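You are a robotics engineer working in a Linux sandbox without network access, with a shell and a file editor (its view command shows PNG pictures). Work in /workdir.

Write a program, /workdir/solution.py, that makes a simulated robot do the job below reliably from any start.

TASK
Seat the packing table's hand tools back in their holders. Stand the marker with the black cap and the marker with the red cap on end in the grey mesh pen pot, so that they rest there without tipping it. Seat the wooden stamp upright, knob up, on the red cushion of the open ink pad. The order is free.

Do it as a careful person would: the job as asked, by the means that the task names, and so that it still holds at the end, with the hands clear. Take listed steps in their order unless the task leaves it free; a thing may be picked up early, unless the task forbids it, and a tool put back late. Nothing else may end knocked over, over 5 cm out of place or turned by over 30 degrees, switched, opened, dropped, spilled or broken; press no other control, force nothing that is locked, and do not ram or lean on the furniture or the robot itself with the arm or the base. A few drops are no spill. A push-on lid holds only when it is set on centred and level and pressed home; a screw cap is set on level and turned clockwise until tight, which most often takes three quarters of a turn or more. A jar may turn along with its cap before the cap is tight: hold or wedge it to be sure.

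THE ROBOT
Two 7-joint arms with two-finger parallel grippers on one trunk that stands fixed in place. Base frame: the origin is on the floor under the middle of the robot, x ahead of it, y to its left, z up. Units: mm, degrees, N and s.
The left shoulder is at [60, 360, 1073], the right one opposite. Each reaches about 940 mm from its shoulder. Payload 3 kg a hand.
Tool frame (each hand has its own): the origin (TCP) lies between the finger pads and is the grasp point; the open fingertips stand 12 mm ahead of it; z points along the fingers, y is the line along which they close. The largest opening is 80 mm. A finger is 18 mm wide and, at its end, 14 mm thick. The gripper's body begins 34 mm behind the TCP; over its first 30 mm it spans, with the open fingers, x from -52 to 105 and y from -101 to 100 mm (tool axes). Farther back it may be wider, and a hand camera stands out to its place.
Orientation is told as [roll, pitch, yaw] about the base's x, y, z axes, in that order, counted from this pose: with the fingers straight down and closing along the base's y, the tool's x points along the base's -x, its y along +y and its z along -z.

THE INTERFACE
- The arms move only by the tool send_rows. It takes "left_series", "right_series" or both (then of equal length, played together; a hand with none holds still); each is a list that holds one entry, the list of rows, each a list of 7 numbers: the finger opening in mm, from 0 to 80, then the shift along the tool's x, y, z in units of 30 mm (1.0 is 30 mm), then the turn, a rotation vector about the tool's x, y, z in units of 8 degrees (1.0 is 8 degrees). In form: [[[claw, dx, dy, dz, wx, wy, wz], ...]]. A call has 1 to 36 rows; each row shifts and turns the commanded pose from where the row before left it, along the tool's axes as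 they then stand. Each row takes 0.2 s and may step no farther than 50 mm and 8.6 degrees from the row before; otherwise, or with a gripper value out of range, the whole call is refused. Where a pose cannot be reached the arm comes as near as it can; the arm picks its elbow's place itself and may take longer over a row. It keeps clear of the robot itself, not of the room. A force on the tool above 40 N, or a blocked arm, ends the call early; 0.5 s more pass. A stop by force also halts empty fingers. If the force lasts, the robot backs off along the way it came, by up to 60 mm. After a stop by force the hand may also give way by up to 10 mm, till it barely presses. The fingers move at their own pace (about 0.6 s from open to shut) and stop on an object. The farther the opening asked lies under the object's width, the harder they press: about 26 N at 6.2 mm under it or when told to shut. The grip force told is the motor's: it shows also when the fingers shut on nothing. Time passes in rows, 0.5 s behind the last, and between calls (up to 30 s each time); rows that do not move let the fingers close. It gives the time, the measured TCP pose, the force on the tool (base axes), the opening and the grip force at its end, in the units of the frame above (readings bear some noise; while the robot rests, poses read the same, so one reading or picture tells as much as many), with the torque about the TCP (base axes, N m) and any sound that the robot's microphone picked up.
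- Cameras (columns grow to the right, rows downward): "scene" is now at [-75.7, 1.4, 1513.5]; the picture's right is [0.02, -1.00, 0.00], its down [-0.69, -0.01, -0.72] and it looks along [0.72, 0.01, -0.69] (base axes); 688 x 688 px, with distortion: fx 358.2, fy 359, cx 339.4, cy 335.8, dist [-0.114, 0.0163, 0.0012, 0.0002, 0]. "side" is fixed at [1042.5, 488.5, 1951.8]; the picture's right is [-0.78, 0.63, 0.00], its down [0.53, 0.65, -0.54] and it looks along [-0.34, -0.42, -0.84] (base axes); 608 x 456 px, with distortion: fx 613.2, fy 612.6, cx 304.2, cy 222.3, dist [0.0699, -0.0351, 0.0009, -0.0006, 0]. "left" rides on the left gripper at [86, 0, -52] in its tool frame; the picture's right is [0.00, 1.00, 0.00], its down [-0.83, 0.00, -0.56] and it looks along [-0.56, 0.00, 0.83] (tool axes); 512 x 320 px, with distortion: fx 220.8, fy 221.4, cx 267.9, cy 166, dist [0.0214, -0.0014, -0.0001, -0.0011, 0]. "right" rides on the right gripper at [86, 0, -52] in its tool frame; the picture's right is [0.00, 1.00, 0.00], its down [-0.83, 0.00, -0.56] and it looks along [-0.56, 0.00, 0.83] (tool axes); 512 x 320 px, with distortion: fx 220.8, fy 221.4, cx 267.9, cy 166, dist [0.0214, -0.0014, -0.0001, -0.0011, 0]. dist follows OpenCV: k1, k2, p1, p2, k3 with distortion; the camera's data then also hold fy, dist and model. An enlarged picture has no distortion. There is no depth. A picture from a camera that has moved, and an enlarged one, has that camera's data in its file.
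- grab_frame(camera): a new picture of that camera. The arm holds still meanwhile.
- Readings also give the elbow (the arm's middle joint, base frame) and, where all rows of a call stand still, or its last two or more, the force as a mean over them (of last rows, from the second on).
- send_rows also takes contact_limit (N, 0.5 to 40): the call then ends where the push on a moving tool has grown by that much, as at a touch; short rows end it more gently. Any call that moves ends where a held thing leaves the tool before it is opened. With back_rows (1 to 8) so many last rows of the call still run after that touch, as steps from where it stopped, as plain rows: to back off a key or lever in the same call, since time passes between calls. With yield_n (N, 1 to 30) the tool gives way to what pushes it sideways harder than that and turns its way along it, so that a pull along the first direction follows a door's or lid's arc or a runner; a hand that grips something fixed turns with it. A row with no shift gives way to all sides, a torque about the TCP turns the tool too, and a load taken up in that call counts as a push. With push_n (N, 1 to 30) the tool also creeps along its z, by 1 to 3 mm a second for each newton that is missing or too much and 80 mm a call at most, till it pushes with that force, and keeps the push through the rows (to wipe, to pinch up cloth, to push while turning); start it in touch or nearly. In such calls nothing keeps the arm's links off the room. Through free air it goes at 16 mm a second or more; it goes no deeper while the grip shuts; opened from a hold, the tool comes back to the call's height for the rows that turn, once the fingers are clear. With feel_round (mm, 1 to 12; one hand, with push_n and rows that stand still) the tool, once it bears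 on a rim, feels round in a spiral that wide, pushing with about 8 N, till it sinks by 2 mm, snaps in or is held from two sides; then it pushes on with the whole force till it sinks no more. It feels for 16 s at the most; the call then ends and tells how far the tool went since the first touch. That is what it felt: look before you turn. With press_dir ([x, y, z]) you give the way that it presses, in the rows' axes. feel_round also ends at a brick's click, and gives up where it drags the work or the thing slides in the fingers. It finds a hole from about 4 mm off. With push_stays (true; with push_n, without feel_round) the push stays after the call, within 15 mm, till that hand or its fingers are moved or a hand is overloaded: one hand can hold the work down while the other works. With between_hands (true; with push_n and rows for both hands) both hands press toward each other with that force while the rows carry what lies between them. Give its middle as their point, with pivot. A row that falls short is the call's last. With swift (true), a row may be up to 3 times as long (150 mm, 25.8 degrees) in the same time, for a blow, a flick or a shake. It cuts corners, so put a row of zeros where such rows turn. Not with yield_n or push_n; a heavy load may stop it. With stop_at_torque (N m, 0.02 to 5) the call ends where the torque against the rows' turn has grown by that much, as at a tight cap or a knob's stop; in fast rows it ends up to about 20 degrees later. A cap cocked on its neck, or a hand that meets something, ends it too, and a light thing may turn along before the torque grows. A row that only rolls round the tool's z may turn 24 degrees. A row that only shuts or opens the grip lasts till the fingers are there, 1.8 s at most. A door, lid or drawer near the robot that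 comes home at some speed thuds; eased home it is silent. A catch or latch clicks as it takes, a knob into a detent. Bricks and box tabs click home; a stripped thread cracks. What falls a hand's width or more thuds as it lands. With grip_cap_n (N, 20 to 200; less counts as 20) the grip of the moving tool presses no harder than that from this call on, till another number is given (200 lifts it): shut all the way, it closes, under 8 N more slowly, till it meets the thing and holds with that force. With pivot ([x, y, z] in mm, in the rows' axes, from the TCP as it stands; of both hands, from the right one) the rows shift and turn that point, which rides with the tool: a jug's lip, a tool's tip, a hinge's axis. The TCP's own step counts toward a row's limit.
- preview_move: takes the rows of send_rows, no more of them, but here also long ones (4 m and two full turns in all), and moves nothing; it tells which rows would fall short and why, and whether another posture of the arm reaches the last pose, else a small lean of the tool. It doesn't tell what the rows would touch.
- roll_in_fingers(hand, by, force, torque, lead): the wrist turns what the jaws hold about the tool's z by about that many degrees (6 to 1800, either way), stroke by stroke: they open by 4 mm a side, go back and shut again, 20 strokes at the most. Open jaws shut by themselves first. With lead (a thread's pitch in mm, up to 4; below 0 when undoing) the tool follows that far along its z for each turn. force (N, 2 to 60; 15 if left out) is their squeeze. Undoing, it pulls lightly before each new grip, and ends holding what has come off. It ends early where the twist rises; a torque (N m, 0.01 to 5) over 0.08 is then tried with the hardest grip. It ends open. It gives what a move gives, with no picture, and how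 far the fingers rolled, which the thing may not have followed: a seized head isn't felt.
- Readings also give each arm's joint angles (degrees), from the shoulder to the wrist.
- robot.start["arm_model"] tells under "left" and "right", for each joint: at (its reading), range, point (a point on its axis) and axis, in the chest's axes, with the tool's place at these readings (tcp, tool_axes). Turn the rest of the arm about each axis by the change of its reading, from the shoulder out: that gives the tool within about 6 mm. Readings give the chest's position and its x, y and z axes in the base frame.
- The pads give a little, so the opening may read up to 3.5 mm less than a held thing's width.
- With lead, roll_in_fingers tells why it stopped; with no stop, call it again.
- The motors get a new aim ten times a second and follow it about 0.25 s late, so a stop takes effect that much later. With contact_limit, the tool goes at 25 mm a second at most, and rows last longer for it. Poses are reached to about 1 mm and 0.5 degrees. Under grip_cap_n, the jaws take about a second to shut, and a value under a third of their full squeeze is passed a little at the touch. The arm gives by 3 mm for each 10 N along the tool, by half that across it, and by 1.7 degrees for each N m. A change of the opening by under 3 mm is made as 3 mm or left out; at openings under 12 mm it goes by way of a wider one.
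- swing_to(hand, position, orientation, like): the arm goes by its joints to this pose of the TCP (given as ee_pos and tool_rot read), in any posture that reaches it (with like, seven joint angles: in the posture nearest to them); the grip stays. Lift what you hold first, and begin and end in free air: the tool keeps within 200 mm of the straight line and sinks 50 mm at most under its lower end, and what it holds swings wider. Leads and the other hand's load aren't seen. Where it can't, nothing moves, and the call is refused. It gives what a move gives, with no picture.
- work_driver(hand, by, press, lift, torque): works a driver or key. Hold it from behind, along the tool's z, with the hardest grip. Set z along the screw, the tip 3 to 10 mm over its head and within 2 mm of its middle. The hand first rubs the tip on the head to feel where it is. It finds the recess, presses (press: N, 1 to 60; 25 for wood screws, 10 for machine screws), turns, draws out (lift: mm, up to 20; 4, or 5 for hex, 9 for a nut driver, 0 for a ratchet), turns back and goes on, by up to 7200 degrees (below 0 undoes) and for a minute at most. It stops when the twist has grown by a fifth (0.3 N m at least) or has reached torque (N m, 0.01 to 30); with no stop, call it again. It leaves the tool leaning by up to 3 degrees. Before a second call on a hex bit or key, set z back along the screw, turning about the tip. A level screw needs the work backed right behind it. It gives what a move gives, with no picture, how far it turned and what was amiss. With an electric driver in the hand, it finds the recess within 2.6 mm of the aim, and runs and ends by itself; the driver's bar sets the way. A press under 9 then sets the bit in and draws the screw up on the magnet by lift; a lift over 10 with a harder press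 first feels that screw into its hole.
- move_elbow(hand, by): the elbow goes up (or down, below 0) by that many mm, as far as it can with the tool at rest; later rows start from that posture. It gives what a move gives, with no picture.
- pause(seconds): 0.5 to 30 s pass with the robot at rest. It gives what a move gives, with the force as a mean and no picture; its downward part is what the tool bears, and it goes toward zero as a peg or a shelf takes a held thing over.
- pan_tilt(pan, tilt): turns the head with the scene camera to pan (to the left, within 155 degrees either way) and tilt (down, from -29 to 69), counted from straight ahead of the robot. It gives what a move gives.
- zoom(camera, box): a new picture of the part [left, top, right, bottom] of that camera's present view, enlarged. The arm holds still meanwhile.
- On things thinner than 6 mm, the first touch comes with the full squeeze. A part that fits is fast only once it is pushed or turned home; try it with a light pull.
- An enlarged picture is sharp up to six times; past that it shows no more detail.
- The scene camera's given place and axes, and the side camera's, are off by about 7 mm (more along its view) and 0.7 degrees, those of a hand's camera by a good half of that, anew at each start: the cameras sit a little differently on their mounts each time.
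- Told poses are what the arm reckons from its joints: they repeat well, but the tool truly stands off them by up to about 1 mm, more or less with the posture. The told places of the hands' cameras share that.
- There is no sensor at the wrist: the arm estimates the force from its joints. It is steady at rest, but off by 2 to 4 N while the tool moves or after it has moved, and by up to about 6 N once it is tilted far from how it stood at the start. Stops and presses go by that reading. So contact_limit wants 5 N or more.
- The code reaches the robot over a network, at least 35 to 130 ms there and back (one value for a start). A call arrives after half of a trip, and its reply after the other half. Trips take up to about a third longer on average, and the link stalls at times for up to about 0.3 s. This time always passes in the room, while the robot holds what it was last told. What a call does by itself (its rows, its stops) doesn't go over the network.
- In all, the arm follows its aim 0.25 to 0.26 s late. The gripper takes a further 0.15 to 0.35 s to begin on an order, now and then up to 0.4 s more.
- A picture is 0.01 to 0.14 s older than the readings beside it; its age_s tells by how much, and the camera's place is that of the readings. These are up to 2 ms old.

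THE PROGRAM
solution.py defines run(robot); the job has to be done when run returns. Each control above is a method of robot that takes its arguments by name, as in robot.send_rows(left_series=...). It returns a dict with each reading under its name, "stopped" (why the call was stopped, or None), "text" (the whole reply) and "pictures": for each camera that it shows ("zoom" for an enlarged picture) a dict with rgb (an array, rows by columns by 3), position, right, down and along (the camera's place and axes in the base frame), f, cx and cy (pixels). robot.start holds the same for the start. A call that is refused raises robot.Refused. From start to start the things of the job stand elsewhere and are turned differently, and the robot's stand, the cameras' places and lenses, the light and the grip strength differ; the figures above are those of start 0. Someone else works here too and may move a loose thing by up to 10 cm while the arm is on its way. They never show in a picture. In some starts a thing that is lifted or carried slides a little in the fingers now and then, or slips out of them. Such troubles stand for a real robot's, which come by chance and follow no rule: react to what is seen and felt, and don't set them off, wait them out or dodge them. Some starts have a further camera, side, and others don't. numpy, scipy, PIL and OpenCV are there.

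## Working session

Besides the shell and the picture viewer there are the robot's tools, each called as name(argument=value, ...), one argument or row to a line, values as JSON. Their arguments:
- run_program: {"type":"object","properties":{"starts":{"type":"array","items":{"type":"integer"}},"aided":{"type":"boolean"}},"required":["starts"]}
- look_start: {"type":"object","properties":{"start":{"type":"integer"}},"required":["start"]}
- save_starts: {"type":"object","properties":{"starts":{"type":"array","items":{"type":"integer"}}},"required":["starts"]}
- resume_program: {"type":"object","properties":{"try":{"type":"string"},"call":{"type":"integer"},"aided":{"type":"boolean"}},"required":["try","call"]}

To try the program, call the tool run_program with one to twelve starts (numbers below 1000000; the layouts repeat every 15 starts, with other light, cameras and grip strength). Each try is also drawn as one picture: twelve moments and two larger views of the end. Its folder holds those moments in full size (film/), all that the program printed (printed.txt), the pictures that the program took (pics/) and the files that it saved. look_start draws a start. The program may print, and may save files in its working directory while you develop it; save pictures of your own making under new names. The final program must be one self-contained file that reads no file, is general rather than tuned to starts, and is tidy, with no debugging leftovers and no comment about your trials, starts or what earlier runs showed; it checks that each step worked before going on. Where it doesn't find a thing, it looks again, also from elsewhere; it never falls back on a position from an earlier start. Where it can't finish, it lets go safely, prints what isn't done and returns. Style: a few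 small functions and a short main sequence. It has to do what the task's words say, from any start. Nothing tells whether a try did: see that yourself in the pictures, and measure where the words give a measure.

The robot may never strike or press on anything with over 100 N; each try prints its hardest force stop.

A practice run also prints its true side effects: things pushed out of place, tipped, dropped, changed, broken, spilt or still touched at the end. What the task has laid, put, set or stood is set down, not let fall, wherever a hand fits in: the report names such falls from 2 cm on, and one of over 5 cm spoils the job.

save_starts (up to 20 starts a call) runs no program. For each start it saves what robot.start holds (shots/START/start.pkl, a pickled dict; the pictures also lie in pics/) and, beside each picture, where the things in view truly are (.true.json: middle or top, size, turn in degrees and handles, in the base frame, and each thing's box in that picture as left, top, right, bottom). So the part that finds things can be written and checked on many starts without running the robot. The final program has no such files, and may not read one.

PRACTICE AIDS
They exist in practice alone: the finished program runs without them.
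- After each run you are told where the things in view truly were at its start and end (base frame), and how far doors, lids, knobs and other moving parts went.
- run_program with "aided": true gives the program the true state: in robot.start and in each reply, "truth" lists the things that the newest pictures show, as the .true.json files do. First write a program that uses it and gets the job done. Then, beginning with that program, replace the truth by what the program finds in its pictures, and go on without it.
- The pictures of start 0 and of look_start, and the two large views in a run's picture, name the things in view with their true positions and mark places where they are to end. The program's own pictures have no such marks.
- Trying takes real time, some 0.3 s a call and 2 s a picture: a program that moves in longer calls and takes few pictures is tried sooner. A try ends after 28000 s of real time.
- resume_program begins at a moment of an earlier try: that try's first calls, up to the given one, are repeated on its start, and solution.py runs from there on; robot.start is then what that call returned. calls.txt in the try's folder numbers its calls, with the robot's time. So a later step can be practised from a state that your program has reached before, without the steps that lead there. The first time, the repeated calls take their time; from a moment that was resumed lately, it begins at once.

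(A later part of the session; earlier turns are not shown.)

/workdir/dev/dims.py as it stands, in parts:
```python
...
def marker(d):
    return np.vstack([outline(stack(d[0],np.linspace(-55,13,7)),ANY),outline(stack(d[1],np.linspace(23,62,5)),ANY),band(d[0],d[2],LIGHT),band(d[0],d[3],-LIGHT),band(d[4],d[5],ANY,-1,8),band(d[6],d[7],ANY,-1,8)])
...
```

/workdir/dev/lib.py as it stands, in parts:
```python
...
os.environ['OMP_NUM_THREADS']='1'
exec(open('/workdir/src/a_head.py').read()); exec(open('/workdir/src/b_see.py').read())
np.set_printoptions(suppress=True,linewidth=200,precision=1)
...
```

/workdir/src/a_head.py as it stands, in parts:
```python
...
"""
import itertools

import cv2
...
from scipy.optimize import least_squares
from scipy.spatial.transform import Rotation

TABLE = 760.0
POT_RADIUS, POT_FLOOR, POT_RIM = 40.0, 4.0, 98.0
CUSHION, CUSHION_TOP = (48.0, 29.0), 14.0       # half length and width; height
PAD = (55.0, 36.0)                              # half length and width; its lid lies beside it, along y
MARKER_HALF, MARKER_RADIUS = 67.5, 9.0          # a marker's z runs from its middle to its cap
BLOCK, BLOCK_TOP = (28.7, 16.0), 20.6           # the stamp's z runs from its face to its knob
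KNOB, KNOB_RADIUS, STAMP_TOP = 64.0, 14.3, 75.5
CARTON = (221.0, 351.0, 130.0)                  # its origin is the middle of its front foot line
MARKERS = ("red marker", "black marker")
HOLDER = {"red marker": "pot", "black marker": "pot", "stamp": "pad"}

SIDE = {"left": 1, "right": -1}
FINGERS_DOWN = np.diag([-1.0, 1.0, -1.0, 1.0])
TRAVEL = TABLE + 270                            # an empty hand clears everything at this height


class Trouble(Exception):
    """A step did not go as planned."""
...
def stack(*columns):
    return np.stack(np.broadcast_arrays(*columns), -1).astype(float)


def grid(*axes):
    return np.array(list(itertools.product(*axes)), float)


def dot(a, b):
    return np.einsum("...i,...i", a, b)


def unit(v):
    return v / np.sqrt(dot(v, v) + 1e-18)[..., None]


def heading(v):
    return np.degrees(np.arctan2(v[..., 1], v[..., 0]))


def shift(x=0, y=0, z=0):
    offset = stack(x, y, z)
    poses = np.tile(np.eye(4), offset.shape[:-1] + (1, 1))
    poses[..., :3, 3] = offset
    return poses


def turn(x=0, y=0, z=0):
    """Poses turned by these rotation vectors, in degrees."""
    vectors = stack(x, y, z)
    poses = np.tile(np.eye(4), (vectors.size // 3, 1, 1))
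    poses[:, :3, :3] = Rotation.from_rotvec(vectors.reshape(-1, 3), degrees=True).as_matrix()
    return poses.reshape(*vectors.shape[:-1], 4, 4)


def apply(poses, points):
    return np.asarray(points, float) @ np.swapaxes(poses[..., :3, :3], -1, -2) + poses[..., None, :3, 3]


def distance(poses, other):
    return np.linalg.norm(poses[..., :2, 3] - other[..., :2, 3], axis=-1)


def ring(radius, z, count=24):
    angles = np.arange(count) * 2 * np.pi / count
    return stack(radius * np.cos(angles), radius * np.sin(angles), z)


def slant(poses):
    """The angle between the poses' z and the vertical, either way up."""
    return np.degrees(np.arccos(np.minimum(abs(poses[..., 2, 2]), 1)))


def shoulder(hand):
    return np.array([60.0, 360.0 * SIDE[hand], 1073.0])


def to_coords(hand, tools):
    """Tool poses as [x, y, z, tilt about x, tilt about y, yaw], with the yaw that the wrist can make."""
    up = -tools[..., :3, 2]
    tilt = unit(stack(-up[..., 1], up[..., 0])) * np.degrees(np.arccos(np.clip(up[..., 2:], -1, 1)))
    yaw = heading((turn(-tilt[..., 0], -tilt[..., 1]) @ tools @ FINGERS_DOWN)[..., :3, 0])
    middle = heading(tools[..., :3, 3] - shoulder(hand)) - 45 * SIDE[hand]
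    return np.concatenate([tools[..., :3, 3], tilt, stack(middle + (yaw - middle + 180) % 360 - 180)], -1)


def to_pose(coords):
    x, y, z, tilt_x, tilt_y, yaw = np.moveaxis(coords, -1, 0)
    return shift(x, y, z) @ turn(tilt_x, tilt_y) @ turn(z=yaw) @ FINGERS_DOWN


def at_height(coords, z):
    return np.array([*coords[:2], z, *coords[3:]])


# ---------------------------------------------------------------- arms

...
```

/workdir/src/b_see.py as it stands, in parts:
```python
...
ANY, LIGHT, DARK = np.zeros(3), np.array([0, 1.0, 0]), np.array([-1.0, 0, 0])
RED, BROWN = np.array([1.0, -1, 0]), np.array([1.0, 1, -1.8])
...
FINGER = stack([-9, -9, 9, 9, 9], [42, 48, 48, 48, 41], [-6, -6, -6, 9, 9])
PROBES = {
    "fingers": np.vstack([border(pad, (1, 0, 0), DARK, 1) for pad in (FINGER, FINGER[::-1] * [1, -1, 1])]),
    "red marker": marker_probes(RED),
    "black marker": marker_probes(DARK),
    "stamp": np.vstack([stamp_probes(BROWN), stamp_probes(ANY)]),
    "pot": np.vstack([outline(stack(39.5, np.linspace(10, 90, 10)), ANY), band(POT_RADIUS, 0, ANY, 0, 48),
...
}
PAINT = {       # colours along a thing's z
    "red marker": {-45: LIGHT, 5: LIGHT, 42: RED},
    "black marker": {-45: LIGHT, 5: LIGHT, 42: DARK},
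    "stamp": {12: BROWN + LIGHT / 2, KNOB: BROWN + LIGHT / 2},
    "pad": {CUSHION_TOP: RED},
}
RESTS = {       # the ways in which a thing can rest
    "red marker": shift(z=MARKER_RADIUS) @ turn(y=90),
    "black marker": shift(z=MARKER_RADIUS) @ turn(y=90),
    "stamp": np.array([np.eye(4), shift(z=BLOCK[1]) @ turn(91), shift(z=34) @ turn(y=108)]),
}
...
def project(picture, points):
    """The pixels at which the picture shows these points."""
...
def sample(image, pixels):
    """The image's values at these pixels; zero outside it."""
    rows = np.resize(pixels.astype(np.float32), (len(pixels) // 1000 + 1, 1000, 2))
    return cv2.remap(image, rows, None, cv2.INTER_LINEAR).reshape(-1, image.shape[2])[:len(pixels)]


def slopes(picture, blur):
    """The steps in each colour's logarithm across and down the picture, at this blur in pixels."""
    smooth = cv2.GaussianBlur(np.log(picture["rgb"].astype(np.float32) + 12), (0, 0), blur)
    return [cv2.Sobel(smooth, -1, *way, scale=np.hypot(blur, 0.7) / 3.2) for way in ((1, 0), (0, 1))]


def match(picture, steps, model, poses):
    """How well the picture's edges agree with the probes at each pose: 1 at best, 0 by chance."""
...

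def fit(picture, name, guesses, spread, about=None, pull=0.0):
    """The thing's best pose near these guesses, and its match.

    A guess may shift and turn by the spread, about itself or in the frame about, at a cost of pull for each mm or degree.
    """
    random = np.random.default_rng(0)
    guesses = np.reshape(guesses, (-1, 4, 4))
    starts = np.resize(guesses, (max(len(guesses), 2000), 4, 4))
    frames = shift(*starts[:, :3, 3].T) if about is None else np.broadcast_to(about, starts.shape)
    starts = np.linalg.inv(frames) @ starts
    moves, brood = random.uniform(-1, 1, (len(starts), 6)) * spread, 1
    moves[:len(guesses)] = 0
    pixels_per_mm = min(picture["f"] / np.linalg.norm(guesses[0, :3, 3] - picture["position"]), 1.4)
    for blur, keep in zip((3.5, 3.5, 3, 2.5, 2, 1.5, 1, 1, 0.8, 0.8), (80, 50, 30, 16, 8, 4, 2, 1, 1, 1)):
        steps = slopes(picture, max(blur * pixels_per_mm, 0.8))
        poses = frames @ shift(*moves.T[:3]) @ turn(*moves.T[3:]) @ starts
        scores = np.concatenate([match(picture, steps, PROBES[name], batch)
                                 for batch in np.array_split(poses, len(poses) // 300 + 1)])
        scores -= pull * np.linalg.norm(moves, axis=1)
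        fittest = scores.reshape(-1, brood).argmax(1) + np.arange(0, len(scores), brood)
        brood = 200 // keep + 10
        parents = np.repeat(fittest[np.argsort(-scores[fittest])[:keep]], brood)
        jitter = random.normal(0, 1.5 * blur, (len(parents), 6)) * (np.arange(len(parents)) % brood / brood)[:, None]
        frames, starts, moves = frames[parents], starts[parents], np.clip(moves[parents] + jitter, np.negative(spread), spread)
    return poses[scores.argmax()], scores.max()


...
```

View /workdir/dev/a.png

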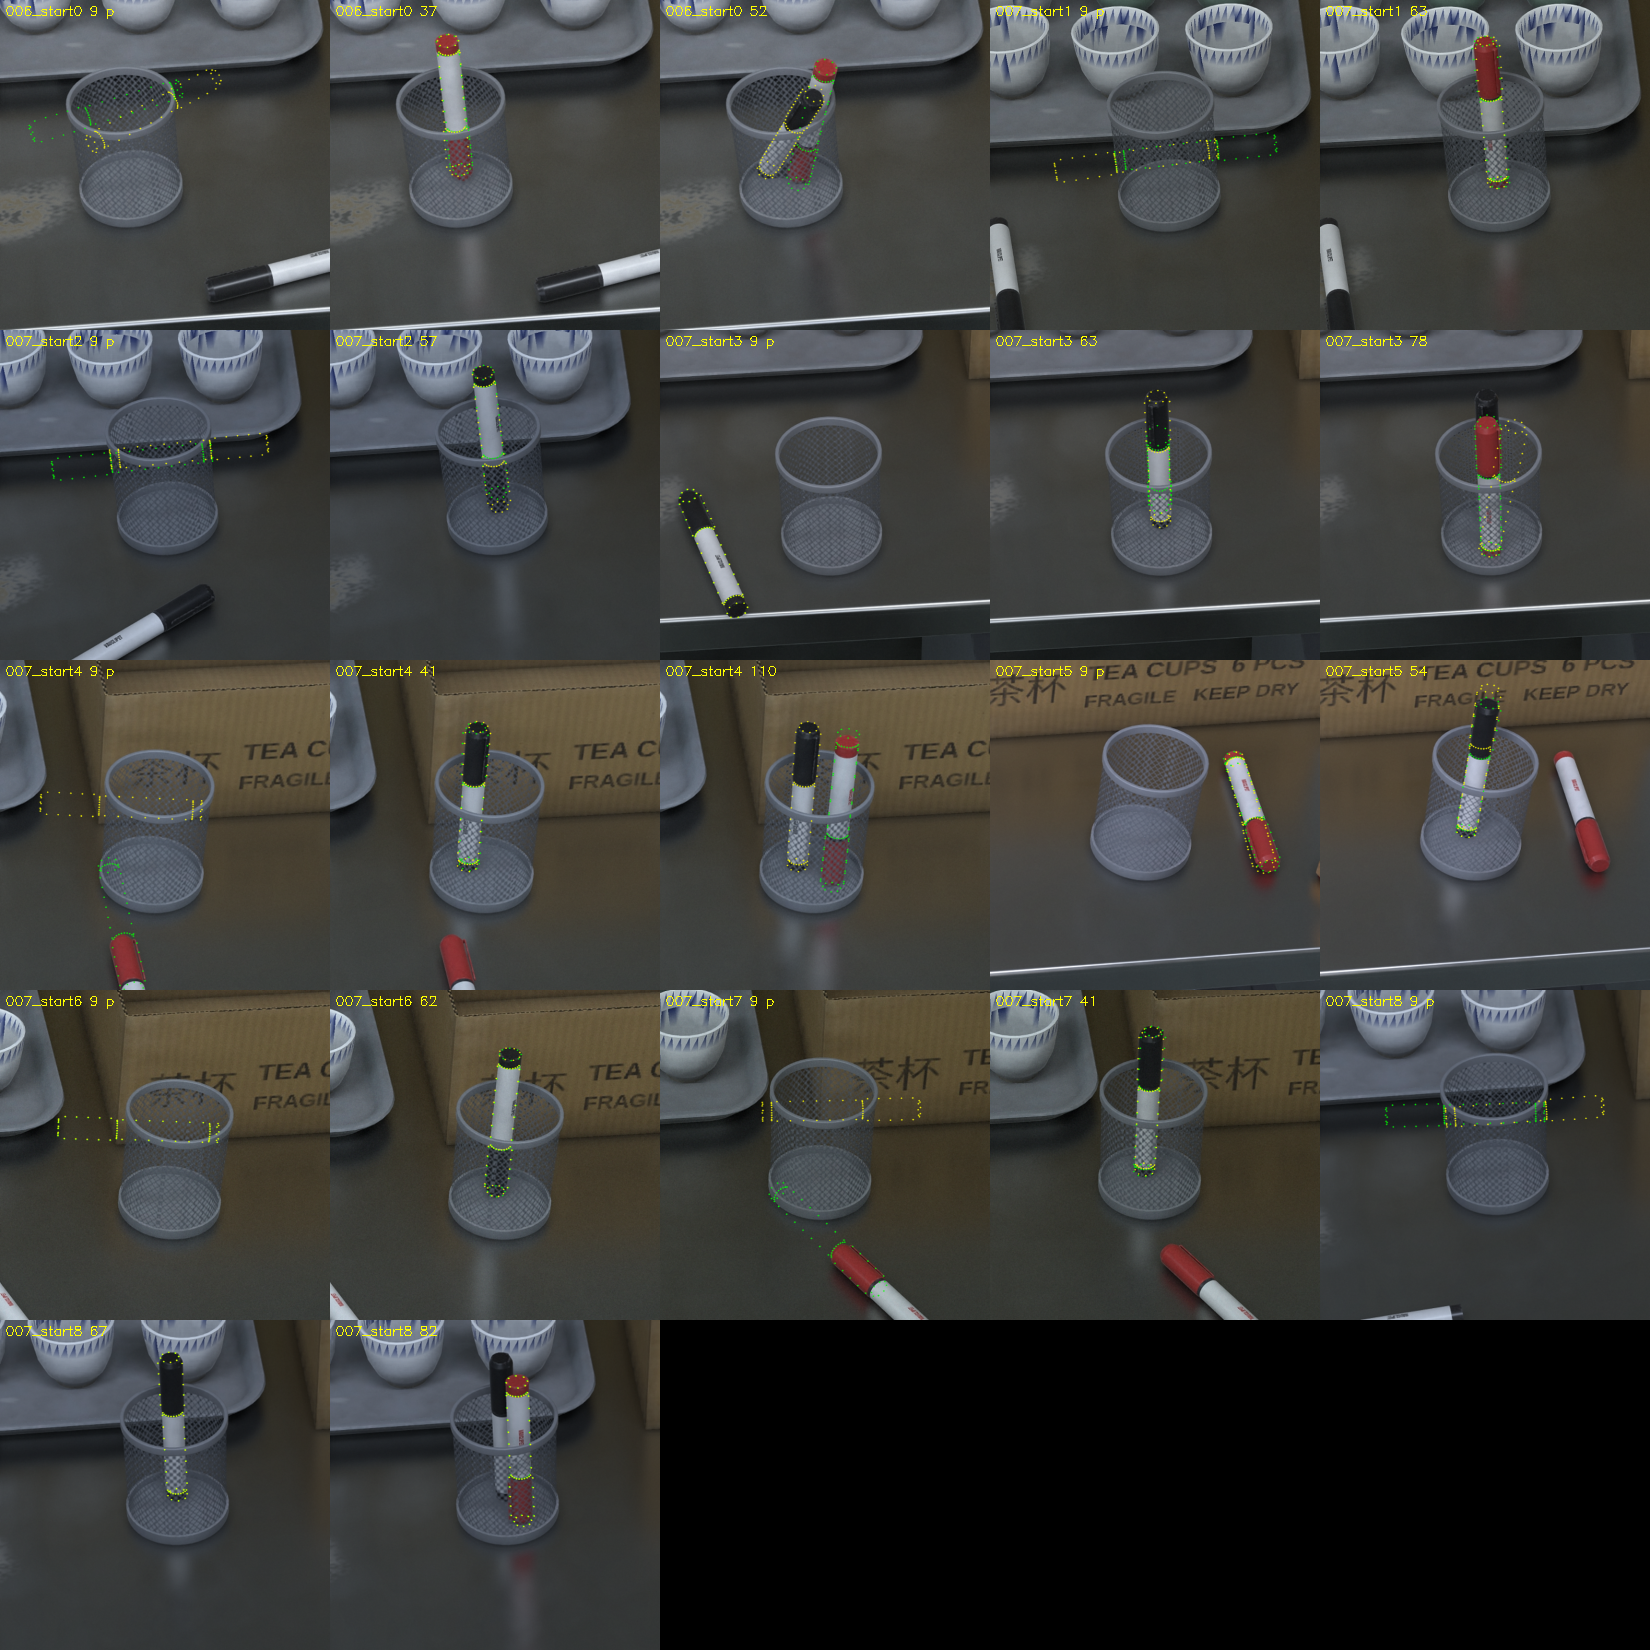

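```bash
cd /workdir && mkdir -p dev/old && cp src/*.py dev/old/ && mv src/b_aided.py dev/old/b_aided.py && python - <<'E'
s=open('src/a_head.py').read()
i=s.index('# ---------------------------------------------------------------- arms')
s=s[:i]+'''def between(start, end, mm, degrees):
    """Tool coordinates from start to end, in steps no longer than mm and degrees."""
    leg = end - start
    size = max(np.linalg.norm(leg[:3]) / mm, (np.linalg.norm(leg[3:5]) + abs(leg[5])) / degrees)
    return np.linspace(start, end, int(size) + 2)


# ---------------------------------------------------------------- arms

class Arm:
    def __init__(self, robot, hand):
        self.robot, self.hand, self.state, self.claw = robot, hand, robot.start, 80.0

    @property
    def pose(self):
        roll, pitch, yaw = self.state[self.hand + "_tool_rot"]
        return shift(*self.state[self.hand + "_ee_pos"]) @ turn(z=yaw) @ turn(y=pitch) @ turn(roll) @ FINGERS_DOWN

    @property
    def coords(self):
        return to_coords(self.hand, self.pose)

    @property
    def holding(self):
        return self.claw == 0 and self.state[self.hand + "_gripper_width"] > 10

    def rows(self, way, mm, degrees):
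        """Rows along straight legs through these tool coordinates."""
        legs = [between(a, b, mm, degrees)[1:] for a, b in itertools.pairwise([self.coords, *way])]
        poses = to_pose(np.vstack([self.coords, *legs]))
        steps = np.linalg.inv(poses[:-1]) @ poses[1:]
        turns = Rotation.from_matrix(steps[:, :3, :3]).as_rotvec(degrees=True)
        return np.column_stack([np.full(len(steps), self.claw), steps[:, :3, 3] / 30, turns / 8]).tolist()

    def send(self, rows, **options):
        """Play the rows; tell why they were stopped, if they were."""
        for first in range(0, len(rows), 36):
            self.state = self.robot.send_rows(**{self.hand + "_series": [rows[first:first + 36]]}, **options)
            if self.state["stopped"]:
                return self.state["stopped"]
        return None

    def reaches(self, way):
        rows = self.rows(way, 400, 30)
        return len(rows) <= 36 and "fall short" not in self.robot.preview_move(**{self.hand + "_series": [rows]})["text"]

    def move(self, *way):
        stopped = self.send(self.rows(way, 35, 7))
        if stopped or abs(self.coords - way[-1]).max() > 8:
            raise Trouble(f"the {self.hand} arm did not get there: {stopped or 'out of reach'}")

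    def lower(self, end, beyond, force):
        """Line up over these coordinates and feel the way down to them, or a little beyond, till a touch."""
        self.move(at_height(end, self.coords[2]))
        self.send(self.rows([at_height(end, end[2] - beyond)], 15, 4), contact_limit=force)
        if self.coords[2] > end[2] + 5 + beyond / 2 or np.linalg.norm(self.coords[:2] - end[:2]) > 8:
            raise Trouble(f"the {self.hand} hand was stopped on its way down")

    def grip(self, claw):
        self.claw = claw
        self.send([[claw, 0, 0, 0, 0, 0, 0]])

    def park(self, y=470):
        """Rise and go to a rest from which the hand's camera overlooks the table."""
        self.send(self.rows([at_height(self.coords, max(self.coords[2], TRAVEL))], 35, 7))
        self.grip(80)
        rest = [430, y * SIDE[self.hand], 1130]
        try:
            self.state = self.robot.swing_to(hand=self.hand, position=rest, orientation=[0, -12, -40 * SIDE[self.hand]],
                                             like=[-18, -30, 0, 142, 0, 60, -58])
        except self.robot.Refused:
            self.send(self.rows([[*rest, 0, 0, -40 * SIDE[self.hand]]], 35, 7))
'''
s=s.replace('''def at_height(coords, z):
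    return np.array([*coords[:2], z, *coords[3:]])
''','''def at_height(coords, z):
    return np.array([*coords[:2], z, *coords[3:]])
''')
s=s.replace('''TRAVEL = TABLE + 270                            # an empty hand clears everything at this height
''','''TRAVEL = TABLE + 270                            # an empty hand clears everything at this height
FAINT, SURE = 0.3, 0.48                         # how well a shape must match a picture
RELAY = 3.0                                     # the planning cost of putting a thing down on the way
''')
s=s.replace("from scipy.spatial.transform import Rotation\n","from scipy.spatial.transform import Rotation\nfrom scipy.special import expit\n")
open('src/a_head.py','w').write(s)

s=open('src/b_see.py').read()
i=s.index('def fit(')
s=s[:i]+'''def scale(picture, pose):
    """Pixels to the mm at this pose."""
    return picture["f"] / np.linalg.norm(pose[:3, 3] - picture["position"])


def colours_at(picture, image, poses, z):
    """The image's mean value at these heights along each pose's z."""
    return np.mean([sample(image, project(picture, poses[:, :3, 3] + height * poses[:, :3, 2])) for height in z], 0)


def capped(picture, name, poses):
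    """Near 1 at the poses where a marker shows a dark cap of its own colour against a light barrel, else near 0."""
    cap = colours_at(picture, picture["log"], poses, range(26, 60, 8)) - colours_at(picture, picture["log"], poses, range(-50, 12, 10))
    return expit(-10 * (cap @ LIGHT + 0.25)) * expit((20 if name == "red marker" else -20) * (cap @ RED - 0.2))


def fit(picture, name, guesses, spread, about=None, pull=0.0):
    """The best match of the thing near these guesses, and its pose.

    A guess may shift and turn by the spread, about itself or in the frame about, at a cost of pull for each mm or degree.
    """
    random = np.random.default_rng(0)
    guesses = np.reshape(guesses, (-1, 4, 4))
    starts = np.resize(guesses, (max(len(guesses), 2000), 4, 4))
    frames = shift(*starts[:, :3, 3].T) if about is None else np.broadcast_to(about, starts.shape)
    starts = np.linalg.inv(frames) @ starts
    moves, brood = random.uniform(-1, 1, (len(starts), 6)) * spread, 1
    moves[:len(guesses)] = 0
    for blur, keep in zip((3.5, 3.5, 3, 2.5, 2, 1.5, 1, 1, 0.8, 0.8), (80, 50, 30, 16, 8, 4, 2, 1, 1, 1)):
        steps = slopes(picture, max(blur * min(scale(picture, guesses[0]), 1.4), 0.8))
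        poses = frames @ shift(*moves.T[:3]) @ turn(*moves.T[3:]) @ starts
        scores = np.concatenate([match(picture, steps, PROBES[name], batch) for batch in batches(poses, 300)])
        if name in MARKERS and about is None:
            scores *= capped(picture, name, poses)
        scores -= pull * np.linalg.norm(moves, axis=1)
        fittest = scores.reshape(-1, brood).argmax(1) + np.arange(0, len(scores), brood)
        brood = 200 // keep + 10
        parents = np.repeat(fittest[np.argsort(-scores[fittest])[:keep]], brood)
        jitter = random.normal(0, 1.5 * blur, (len(parents), 6)) * (np.arange(len(parents)) % brood / brood)[:, None]
        frames, starts, moves = frames[parents], starts[parents], np.clip(moves[parents] + jitter, np.negative(spread), spread)
    return scores.max(), poses[scores.argmax()]


def resting(name, world, near):
    """Random poses in which the thing might rest on the table, on the pad or in the pot: near that pose, or anywhere."""
    random = np.random.default_rng(0)
    if near is not None:
        origin, low, high, count = shift(*near[:2, 3], TABLE), (-115, -115), (115, 115), 40000
    elif name == "carton":
        origin, low, high, count = shift(z=TABLE), (700, -520), (1050, -140), 5000
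    else:
        origin, low, high, count = world["carton"], (-320, -260), (0, 760), 200000
    x, y, yaw = random.uniform((*low, 0), (*high, 360 * (name not in ("carton", "pot"))), (count, 3)).T
    poses = origin @ shift(x, y) @ turn(z=yaw) @ np.resize(RESTS.get(name, np.eye(4)), (count, 4, 4))
    if name in HOLDER and "pad" in world:
        over_pad = (abs(apply(np.linalg.inv(world["pad"]), poses[:, :3, 3])[:, :2]) < PAD).all(1)
        poses[over_pad, 2, 3] += CUSHION_TOP
    if name in MARKERS and "pot" in world:
        foot, top = random.uniform(-29, 29, (2, 2, 20000))
        lean = np.degrees(np.arctan((top - foot) / (POT_RIM - POT_FLOOR)))
        inside = shift(*foot, POT_FLOOR) @ turn(-lean[1], lean[0]) @ shift(z=MARKER_HALF) @ turn(np.resize((0, 180), 20000))
        poses = np.vstack([poses, world["pot"] @ inside[np.maximum(np.hypot(*foot), np.hypot(*top)) < 30]])
    return poses


def locate(picture, name, world, near=None):
    """The best match of the thing at rest, near that pose or anywhere, and its pose."""
    poses = resting(name, world, near)
    size = int(70 * scale(picture, poses[0])) + 1
    contrast = picture["log"] - cv2.blur(picture["log"], (size, size))
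    hints = sum((colours_at(picture, contrast, poses, z) @ paint for z, paint in PAINT.get(name, ())), np.zeros(len(poses)))
    guesses = poses[np.argsort(-hints, kind="stable")[:5000 if near is None else 2500]]
    if near is not None:
        x, y, yaw = grid(range(-15, 16, 5), range(-15, 16, 5), (0,) if name in ("carton", "pot") else (-8, 0, 8)).T
        guesses = np.vstack([shift(*near[:3, 3]) @ shift(x, y) @ turn(z=yaw) @ shift(*-near[:3, 3]) @ near, guesses])
    return fit(picture, name, guesses, (14, 14, 0, 0, 0, {"carton": 2, "pot": 0}.get(name, 20)))


# ---------------------------------------------------------------- cameras

def corrected(picture, fix):
    """The picture with its camera shifted and turned by this fix, in its own axes."""
    axes = np.array([picture["right"], picture["down"], picture["along"]])
    right, down, along = turn(*fix[3:])[:3, :3].T @ axes
    return dict(picture, position=picture["position"] + fix[:3] @ axes, right=right, down=down, along=along)


class Eyes:
    """The cameras, each corrected for the way it sits on its mount."""

    def __init__(self, robot):
        self.robot, self.fixes = robot, {camera: np.zeros(6) for camera in ("scene", *SIDE)}

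    def develop(self, camera, picture):
        log = cv2.GaussianBlur(np.log(picture["rgb"].astype(np.float32) + 12), (0, 0), 0.5)
        return corrected(dict(picture, camera=camera, log=log), self.fixes[camera])

    def frame(self, camera):
        return self.develop(camera, self.robot.grab_frame(camera=camera)["pictures"][camera])

    def zoom(self, frame, point, radius):
        """An enlarged picture of what lies within the radius of this point."""
        size, half = np.array(frame["rgb"].shape[1::-1]), radius * scale(frame, shift(*point))
        middle = np.clip(project(frame, np.asarray(point)), 0, size)
        box = np.clip([middle - half, middle + half], 0, size).ravel().tolist()
        return self.develop(frame["camera"], self.robot.zoom(camera=frame["camera"], box=box)["pictures"]["zoom"])

    def calibrate(self, frame, seen, true, error):
        """Correct the frame's camera, to which these true points seem to be at the seen ones, give or take the error."""
        def misfit(fix):
            pixels = project(corrected(frame, fix), true) - project(frame, seen)
            return np.append(pixels / scale(frame, shift(*seen[0])) / error, fix / [7, 7, 7, 0.7, 0.7, 0.7])
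        self.fixes[frame["camera"]] += least_squares(misfit, np.zeros(6), loss="soft_l1").x


def calibrate_hand(eyes, arm):
    """Correct a hand's camera by where it shows the open fingers."""
    frame, corners = eyes.frame(arm.hand), np.vstack([FINGER, FINGER * [1, -1, 1]])
    score, seen = fit(frame, "fingers", arm.pose, (16, 16, 16, 0, 0, 0), arm.pose)
    if score > SURE:
        eyes.calibrate(frame, apply(seen, corners), apply(arm.pose, corners), 0.3)


def calibrate_head(eyes, world):
    """Correct the head's camera by where the nearer hands' cameras show the things that it found."""
    frames, seen, true = {hand: eyes.frame(hand) for hand in SIDE}, [], []
    for name, pose in without(world, "carton").items():
        picture = eyes.zoom(frames["left" if pose[1, 3] > 0 else "right"], middle_of(name, pose), 110)
        score, found = fit(picture, name, pose, (50, 50, 0, 0, 0, 4))
        if score > SURE:
            seen.append(pose[:3, 3])
            true.append(found[:3, 3])
    if seen:
        eyes.calibrate(eyes.frame("scene"), np.array(seen), np.array(true), 2.5)


def sightings(eyes, view, name, world, last):
    """Matches of the thing in enlarged pictures: where it last was, then where the camera's overview suggests."""
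    frame, overview = view
    for near in (last, None):
        if near is None:
            near = locate(overview, name, world)[1]
        yield locate(eyes.zoom(frame, middle_of(name, near), 250 if name == "carton" else 130), name, world, near)


def survey(eyes, before):
    """Find all things anew, each with one camera after another till it shows clearly."""
    @functools.cache
    def view(camera):
        frame = eyes.frame(camera)
        return frame, eyes.zoom(frame, (720, -100, TABLE), 560)

    world = {}
    for name in THINGS:
        best = (FAINT, None)
        for sighting in (s for camera in eyes.fixes for s in sightings(eyes, view(camera), name, world, before.get(name))):
            best = max(best, sighting, key=lambda s: s[0])
            if best[0] > SURE:
                break
        if best[1] is not None:
            world[name] = best[1]
        elif name == "carton":
            break
    return world


def look(eyes, arm, world, name, reach):
    """Refresh the thing, and its neighbours within reach, from the hand's camera; it must be where it was."""
    picture, expected = eyes.frame(arm.hand), world[name]
    for other, pose in without(world, "carton").items():
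        if distance(pose, expected) <= reach:
            score, seen = locate(picture, other, world, pose)
            if score > (FAINT if other == name else SURE):
                world[other] = seen @ turn(z=180) if other == "stamp" and seen[:3, 0] @ pose[:3, 0] < 0 else seen
            elif other == name:
                raise Trouble(f"the {name} is out of sight")
    if distance(world[name], expected) > 20 or abs(world[name] - expected)[:3, :3].max() > 0.3:
        raise Trouble(f"the {name} has been moved")


def in_hand(eyes, arm, name, held):
    """The held thing's pose in the tool's frame; it may have slid and swung between the fingers."""
    pivot = held[:3, 3] - held[:3, 2] * (held[:3, 3] @ held[:3, 2])
    about = arm.pose @ shift(*pivot) @ turn(y=np.degrees(np.arctan2(held[0, 2], held[2, 2])))
    spread = (4, 2, 6, 5, 30, 10) if name == "stamp" else (3, 2, 20, 4, 30, 0)
    return np.linalg.inv(arm.pose) @ fit(eyes.frame(arm.hand), name, arm.pose @ held, spread, about, 0.003)[1]
'''
s=s.replace('''PAINT = {       # colours along a thing's z
    "red marker": {-45: LIGHT, 5: LIGHT, 42: RED},
    "black marker": {-45: LIGHT, 5: LIGHT, 42: DARK},
    "stamp": {12: BROWN + LIGHT / 2, KNOB: BROWN + LIGHT / 2},
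    "pad": {CUSHION_TOP: RED},
}''','''PAINT = {       # colours at heights along a thing's z
    "red marker": [((-45, -20, 5), LIGHT), ((30, 55), RED)],
    "black marker": [((-45, -20, 5), LIGHT), ((30, 55), DARK / 2)],
    "stamp": [((12, KNOB), BROWN + LIGHT / 2)],
    "pad": [((CUSHION_TOP,), RED)],
}''')
s=s.replace('''    smooth = cv2.GaussianBlur(np.log(picture["rgb"].astype(np.float32) + 12), (0, 0), blur)
''','''    smooth = cv2.GaussianBlur(picture["log"], (0, 0), blur)
''')
s=s.replace('''        log = cv2.GaussianBlur(np.log(picture["rgb"].astype(np.float32) + 12), (0, 0), 0.5)
        return corrected(dict(picture, camera=camera, log=log), self.fixes[camera])''','''        return corrected(dict(picture, camera=camera, log=np.log(picture["rgb"].astype(np.float32) + 12)), self.fixes[camera])''')
open('src/b_see.py','w').write(s)

s=open('src/a_head.py').read()
s=s.replace("import itertools\n","import functools\nimport itertools\n")
s=s.replace('''HOLDER = {''','''THINGS = ("carton", "pad", "pot", "stamp", *MARKERS)
HOLDER = {''')
s=s.replace('''def dot(a, b):''','''def batches(items, size):
    return np.array_split(items, len(items) // size + 1)


def without(world, name):
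    return {other: pose for other, pose in world.items() if other != name}


def dot(a, b):''')
s=s.replace('''def shoulder(hand):''','''def middle_of(name, pose):
    return pose[:3, 3] + pose[:3, 2] * {"stamp": STAMP_TOP / 2, "pot": POT_RIM / 2}.get(name, 0)


def shoulder(hand):''')
open('src/a_head.py','w').write(s)
E
cat > src/c_plan.py <<'E'


# ---------------------------------------------------------------- room and reach

def parts(name):
    """A thing's bulk as a list of (points in its own frame, radius round them)."""
    if name in MARKERS:
        return [(grid([0], [0], np.linspace(z - 20, z + 20, 4)), MARKER_RADIUS + 1) for z in (-40, 0, 40)]
    if name == "stamp":
        return [(grid([-BLOCK[0], 0, BLOCK[0]], [-BLOCK[1], BLOCK[1]], [2, BLOCK_TOP]), 2),
                (grid([0], [0], [BLOCK_TOP + 10, KNOB]), KNOB_RADIUS + 2)]
    if name == "pot":
        return [(grid([0], [0], [POT_RIM - POT_RADIUS - 7]), POT_RADIUS + 7)]
    if name == "pad":
        return [(grid([-PAD[0], PAD[0]], [-PAD[1], 3 * PAD[1]], [10]), 2)]
    return [(grid([0, CARTON[0]], [-CARTON[1] / 2, CARTON[1] / 2], [CARTON[2]]), 5),
            (grid([0, 400], [0, 1200], [8]), 0), (grid([45, 400], [0, 1200], [70]), 0)]     # the tray and its cups


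def body_points(name):
    return np.vstack([(points[:, None] + ring(radius, 0, 4)).reshape(-1, 3) for points, radius in parts(name)])


def opening(name):
    return 38.0 if name in MARKERS else 52.0


def hand_points(name):
    """Points on the hand that is opened for this thing, on its camera and wherever its wrist may be."""
    inner, across = opening(name) / 2, np.linspace(-103, 103, 9)
    return np.vstack([grid([-9, 9], [-inner - 14, -inner, inner, inner + 14], [12, -4]),
                      grid([-11, 11], [-inner - 24, inner + 24], [-20]), grid([-20, 0, 20], across, [-34]),
                      grid([-28, 28], across, [-70, -110]), grid([-52], [-17, 17], [-45, -82]),
                      grid([55, 80, 105], [-15, 15], [-43, -75]), grid([-37, 37], [-90, -45, 45], [-115]), ring(140, -172, 28)])


def gaps(points, world):
    """For each part of the things, taken as solid down to the table: how far the points lie beside it and above it."""
    for name, pose in world.items():
        for corners, radius in parts(name):
            corners = apply(pose, corners)
            middle, size, angle = cv2.minAreaRect(corners[:, :2].astype(np.float32))
            x, y = (np.maximum(abs(points @ axis - axis[:2] @ middle) - side / 2, 0) for axis, side in zip(turn(z=-angle)[:2, :3], size))
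            yield name, np.sqrt(x * x + y * y) - radius, points[..., 2] - corners[:, 2].max() - radius


def crowding(poses, points, world):
    """A cost for how near the points come to the things at each pose; infinite at a touch, unless it only nudges a marker."""
    costs = []
    for batch in batches(poses, 200):
        placed, room = apply(batch, points), np.full(len(batch), 60.0)
        for name, beside, above in gaps(placed, world):
            gap = np.maximum(beside, 2 * above).min(-1)
            room = np.minimum(room, np.maximum(gap, 3.1 + gap / 10) if name in MARKERS else gap)
        costs.append(np.where((room > 2) & (placed[..., 2].min(-1) > TABLE - 1), 25 / np.maximum(room, 2), np.inf))
    return np.concatenate(costs)


def strain(hand, tools):
    """A cost for the arm's stretch, the wrist's bend and twist and the tool's tilt; infinite out of reach."""
    coords, along = to_coords(hand, tools), tools[..., :3, 2]
    back = shoulder(hand) - tools[..., :3, 3] + 207 * along
    inward = unit(back - dot(back, along)[..., None] * along)
    reach = 88 * inward - back                                          # from the shoulder to the wrist
    stretch, ahead = np.linalg.norm(reach, axis=-1), unit(reach)
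    fold = np.arccos(np.minimum((stretch ** 2 + 47624) / (785.6 * stretch), 1))[..., None] + 0.21
    forearm = ahead * np.cos(fold) - unit([0, 0, 1] - ahead * ahead[..., 2:]) * np.sin(fold)
    bend = np.degrees(np.arcsin(np.clip(dot(forearm, inward), -1, 1)))
    twist = abs(coords[..., 5] - easy_yaw(hand, tools))
    tilt = np.linalg.norm(coords[..., 3:5], axis=-1)
    excess = np.maximum(stack(stretch - 660, bend - 10, twist - 125), 0) @ [1 / 25, 1 / 4, 1 / 15]
    return np.where((stretch < 708) & (bend < 21) & (twist < 160) & (tilt < 62), excess + (tilt / 45) ** 4 / 2, np.inf)


def effort(hands, name, tools, others):
    """For each of the hands, the cost of being at these poses."""
    costs = np.array([strain(hand, tools) for hand in hands])
    possible = np.isfinite(costs).any(0)
    costs[:, possible] += crowding(tools[possible], hand_points(name), others)
    return costs


def route(hand, start, end, points, others):
    """A low way from above the start to above the end, round tall things if it can, that keeps these points clear."""
    line, swerves = between(start, end, 25, 5), np.array([0, -40, 40, -80, 80, -120, 120, -160])
    ways, index = np.tile(line, (len(swerves), 1, 1)), np.arange(len(line))
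    ways[..., 0] += np.outer(swerves, np.sin(np.pi * index / index[-1]))
    ways[:, 1:-1, 2] = TABLE
    placed = apply(to_pose(ways), points)
    lifts = [np.where(beside < 25, 20 - above, 0) for _, beside, above in gaps(placed, others)]
    needed = ways[..., 2] + np.max([TABLE + 25 - placed[..., 2], *lifts], (0, -1))
    ways[..., 2] = (needed[:, None] - 20 * np.maximum(abs(index - index[:, None]) - 1, 0)).max(-1)
    overhang = np.maximum(others["carton"][0, 3] - 230 - ways[..., 0], 0)
    costs = (ways[..., 2] + 3 * overhang + 10 * np.minimum(strain(hand, to_pose(ways)), 99)).sum(1) + abs(swerves) * 1.5
    return ways[costs.argmin()]


# ---------------------------------------------------------------- planning

def in_holder(name, world):
    if name not in world or HOLDER[name] not in world:
        return False
    pose = np.linalg.inv(world[HOLDER[name]]) @ world[name]
    if name == "stamp":
        corners = apply(pose, grid([-BLOCK[0], BLOCK[0]], [-BLOCK[1], BLOCK[1]], [0]))
        return slant(pose) < 12 and (abs(corners[:, :2]) < CUSHION).all()
    return slant(pose) < 45 and distance(pose, np.eye(4)) < POT_RADIUS


def grips(name):
    """Tool poses in the thing's own frame, leaning off its axis so that the camera faces its free end."""
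    if name == "stamp":
        side, lean = grid(range(0, 360, 15), (0, 15, 30, 45, 50, 90)).T
        return shift(z=KNOB) @ turn(z=side) @ turn(y=-lean) @ FINGERS_DOWN @ shift(z=-1)
    flip, spot, lean = np.vstack([grid((0, 180), (49, 56), (45, 50, 55)), grid((0, 180), (-49, -25, 0, 25, 49), (70, 90))]).T
    fingertips = 12 * np.sin(np.radians(lean)) + 9 * np.cos(np.radians(lean))
    return turn(flip) @ shift(MARKER_RADIUS - fingertips - 1, 0, spot) @ turn(y=-lean) @ FINGERS_DOWN


def seats(name, others):
    """The poses in which the thing sits in its holder, and the cost of each."""
    if name == "stamp":
        askew, flip = grid((0, -6, 6, -12, 12), (0, 180)).T
        return others["pad"] @ shift(z=CUSHION_TOP) @ turn(z=askew + flip), (askew / 10) ** 2
    slot, lean, spin, flip = grid(range(0, 360, 30), (0, 10, 18), range(0, 360, 15), (0, 180)).T
    poses = (shift(*others["pot"][:3, 3]) @ turn(z=slot) @ shift(16, 0, POT_FLOOR) @ turn(y=-lean)
             @ shift(z=MARKER_HALF) @ turn(z=spin) @ turn(flip))
    mates = {mate: others[mate] for mate in MARKERS if in_holder(mate, others)}
    far_side = 1 - np.cos(np.radians(slot))         # the first marker leaves the near side to the second
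    return poses, lean / 6 + (crowding(poses, body_points(name), mates) / 3 if mates else far_side)


def spots(name, others):
    """Free poses on the table in which the thing can wait between two moves, and the cost of each."""
    rests = np.reshape(RESTS[name], (-1, 4, 4))
    x, y, spin, rest = grid(range(-210, -50, 36), range(-240, 241, 40), range(0, 360, 30), range(len(rests))).T
    poses = shift(others["carton"][0, 3] + x, y, TABLE) @ turn(z=spin) @ rests[rest.astype(int)]
    costs = crowding(shift(z=2) @ poses, body_points(name), others)
    return poses[costs < 1.2], (costs + abs(x + 140) / 100 + 2 * (rest > 0))[costs < 1.2]


def viewpoint(name, start, place):
    """Tool coordinates above a seat, less tilted and off to the start's side, from which the camera sees the holder."""
    aside = to_pose(place)[:2, 1] * 45
    x, y = aside * np.copysign(1, aside @ (start - place)[:2]) + [0.7 * place[4], -0.7 * place[3]]
    return place + [x, y, 30 + (POT_RIM if name in MARKERS else CUSHION_TOP), -0.6 * place[3], -0.6 * place[4], 0]


def transfers(name, world, failed):
    """Ways to move the thing in one grip, to its holder or to a spot on the way there, best first."""
    others, holds = without(world, name), grips(name)
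    (goals, goal_costs), (stops, stop_costs) = seats(name, others), spots(name, others)
    picks, places = world[name] @ holds, np.vstack([goals, stops]) @ holds[:, None]
    taking = effort(SIDE, name, picks, others) + sum(4 * (abs(picks - pick) < [0.2, 0.2, 0.2, 15]).all((1, 2)) for pick in failed)
    placing = effort(SIDE, name, places, others)                        # by hand, grip and target
    onward = np.append(goal_costs, np.full(len(stops), np.inf))
    for _ in range(3):
        regrip = (placing + (placing + onward).min(2, keepdims=True)).min((0, 1))
        onward[len(goals):] = RELAY + stop_costs + regrip[len(goals):]
    coords = np.array([to_coords(hand, places) - to_coords(hand, picks)[:, None] for hand in SIDE])
    costs = taking[..., None] + placing + onward + abs(coords) @ [0.001, 0.001, 0, 0, 0, 0.003]
    for index in np.argsort(costs, None)[:np.isfinite(costs).sum()]:
        hand, hold, target = np.unravel_index(index, costs.shape)
        yield list(SIDE)[hand], holds[hold], places[hold, target], target < len(goals)


def plan(arms, name, world, failed):
    """The best transfer of the thing that an arm can follow, as (arm, grip, place, whether it ends in the holder)."""
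    tried = []
    for hand, grip, place, final in transfers(name, world, failed):
        start, end = to_coords(hand, world[name] @ grip), to_coords(hand, place)
        trial = np.append(start, end)
        if not any((abs(trial - other) < 12).all() for other in tried):
            via = [viewpoint(name, start, end)] if final else []
            if arms[hand].reaches([at_height(start, TRAVEL), start, *via, at_height(end, end[2] + 120), end]):
                return arms[hand], grip, end, final
            tried.append(trial)
        if len(tried) == 30:
            break
    return None


def next_step(arms, world, failed):
    """The next thing to move and its plan. The stamp goes first, unless a marker lies close to a holder."""
    def turn_of(name):
        return 170 if name == "stamp" else min(distance(world[name], world[holder]) for holder in ("pot", "pad") if holder in world)

    todo = [name for name, holder in HOLDER.items() if name in world and holder in world and not in_holder(name, world)]
    return next(((name, *step) for name in sorted(todo, key=turn_of) if (step := plan(arms, name, world, failed))), None)
E
cat > src/d_steps.py <<'E'


# ---------------------------------------------------------------- handling

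def take(eyes, arm, name, world, grip):
    """Look at the thing from ever closer and grip it; return its pose in the tool's frame."""
    arm.claw = opening(name)
    tool = world[name] @ grip
    pick = to_coords(arm.hand, tool)
    hover = np.append(middle_of(name, world[name]) - 140 * tool[:3, 2], pick[3:])
    hover[2] = route(arm.hand, pick, hover, hand_points(name), world)[:, 2].max()
    arm.move(at_height(hover, TRAVEL), hover)
    for height, reach in ((40, 220), (0, 0)):
        look(eyes, arm, world, name, reach)
        tool = world[name] @ grip
        if np.isinf(crowding(tool[None], hand_points(name), without(world, name))):
            raise Trouble(f"there is no room for the hand at the {name}")
        arm.lower(to_coords(arm.hand, shift(z=height) @ tool), 0, 8)
    held = np.linalg.inv(arm.pose) @ world[name]
    arm.grip(0)
    if not arm.holding:
        raise Trouble(f"the fingers missed the {name}")
    return held


def choose_place(arm, name, others, held, near, final):
    """The best tool coordinates, like the near ones, that bring the held thing to a seat or to a free spot."""
    targets, costs = (seats if final else spots)(name, others)
    places = targets @ np.linalg.inv(held)
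    coords = to_coords(arm.hand, places)
    costs = costs + effort([arm.hand], name, shift(z=3) @ places, others)[0] + abs(coords - near) @ [0.02, 0.02, 0, 0.03, 0.03, 0.03]
    if not np.isfinite(costs).any():
        raise Trouble(f"there is no place for the {name} as it is held")
    return coords[costs.argmin()]


def carry(arm, name, others, held, end):
    """Take the held thing to above these tool coordinates."""
    arm.move(*route(arm.hand, arm.coords, end, np.vstack([hand_points(name), apply(held, body_points(name))]), others))
    if not arm.holding:
        raise Trouble(f"the {name} slipped out")


def deliver(eyes, arm, name, others, held, place, final):
    """Carry the held thing over, check how it is held and where its holder is, and set it down."""
    place = choose_place(arm, name, others, held, place, final)
    if final:
        carry(arm, name, others, held, viewpoint(name, arm.coords, place))
        held[:] = in_hand(eyes, arm, name, held)
        look(eyes, arm, others, HOLDER[name], 60)
        place = choose_place(arm, name, others, held, place, final)
    carry(arm, name, others, held, place)
    if final or name == "stamp":
        held[:] = in_hand(eyes, arm, name, held)
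        place = choose_place(arm, name, others, held, place, final)
        carry(arm, name, others, held, place)
    arm.lower(place, 15, 6)


def put(eyes, arm, name, world, held, place, final):
    """Set the held thing down at its place, or else on a free spot, and let go."""
    others = without(world, name)
    for to_holder in (final, final, final, False, False):
        try:
            deliver(eyes, arm, name, others, held, place, to_holder)
            break
        except Trouble as trouble:
            arm.grip(0)
            if not arm.holding:
                raise Trouble(f"the {name} slipped out") from trouble
            print(f"Setting the {name} down anew: {trouble}")
    else:
        arm.send(arm.rows([at_height(arm.coords, TABLE)], 15, 4), contact_limit=6)
    world.update(others, **{name: arm.pose @ held})
    arm.grip(opening(name))


def transfer(eyes, world, failed, name, arm, grip, place, final):
    """Take the thing and put it down; a grip that failed is noted. The arm ends parked."""
    pick = world[name] @ grip
    try:
        put(eyes, arm, name, world, take(eyes, arm, name, world, grip), place, final)
    except Trouble as trouble:
        print(f"Looking again: {trouble}")
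        failed.append(pick)
    arm.park()


def examine(eyes, arms, before):
    """Survey the table; if a thing is missing, once more with the hands' cameras elsewhere."""
    world = survey(eyes, before)
    if len(world) < len(THINGS):
        for arm in arms.values():
            arm.park(250)
        world = {**survey(eyes, {**before, **world}), **world}
        for arm in arms.values():
            arm.park()
    return world


def run(robot):
    arms, eyes, failed = {hand: Arm(robot, hand) for hand in SIDE}, Eyes(robot), []
    robot.pan_tilt(pan=-5, tilt=43)
    for arm in arms.values():
        arm.park()
        calibrate_hand(eyes, arm)
    world = survey(eyes, {})
    calibrate_head(eyes, world)
    world = examine(eyes, arms, world)
    for _ in range(16):
        step = next_step(arms, world, failed)
        if not step:
            break
        transfer(eyes, world, failed, *step)
        world = examine(eyes, arms, world)
    undone = [f"the {name} is not seen in the {holder}" for name, holder in HOLDER.items() if not in_holder(name, world)]
    print("Not done: " + "; ".join(undone) if undone else "Done: both markers stand in the pot and the stamp sits on the pad.")
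E
python - <<'E'
s=open('/workdir/src/a_head.py').read()
s=s.replace('''def to_coords(hand, tools):''','''def easy_yaw(hand, tools):
    """The tool's yaw at which the wrist is in the middle of its range."""
    return heading(tools[..., :3, 3] - shoulder(hand)) - 45 * SIDE[hand]


def to_coords(hand, tools):''')
s=s.replace('''    middle = heading(tools[..., :3, 3] - shoulder(hand)) - 45 * SIDE[hand]
''','''    middle = easy_yaw(hand, tools)
''')
open('/workdir/src/a_head.py','w').write(s)
E
cat src/[a-d]_*.py | wc
```

```text
    815    5191   40206
```

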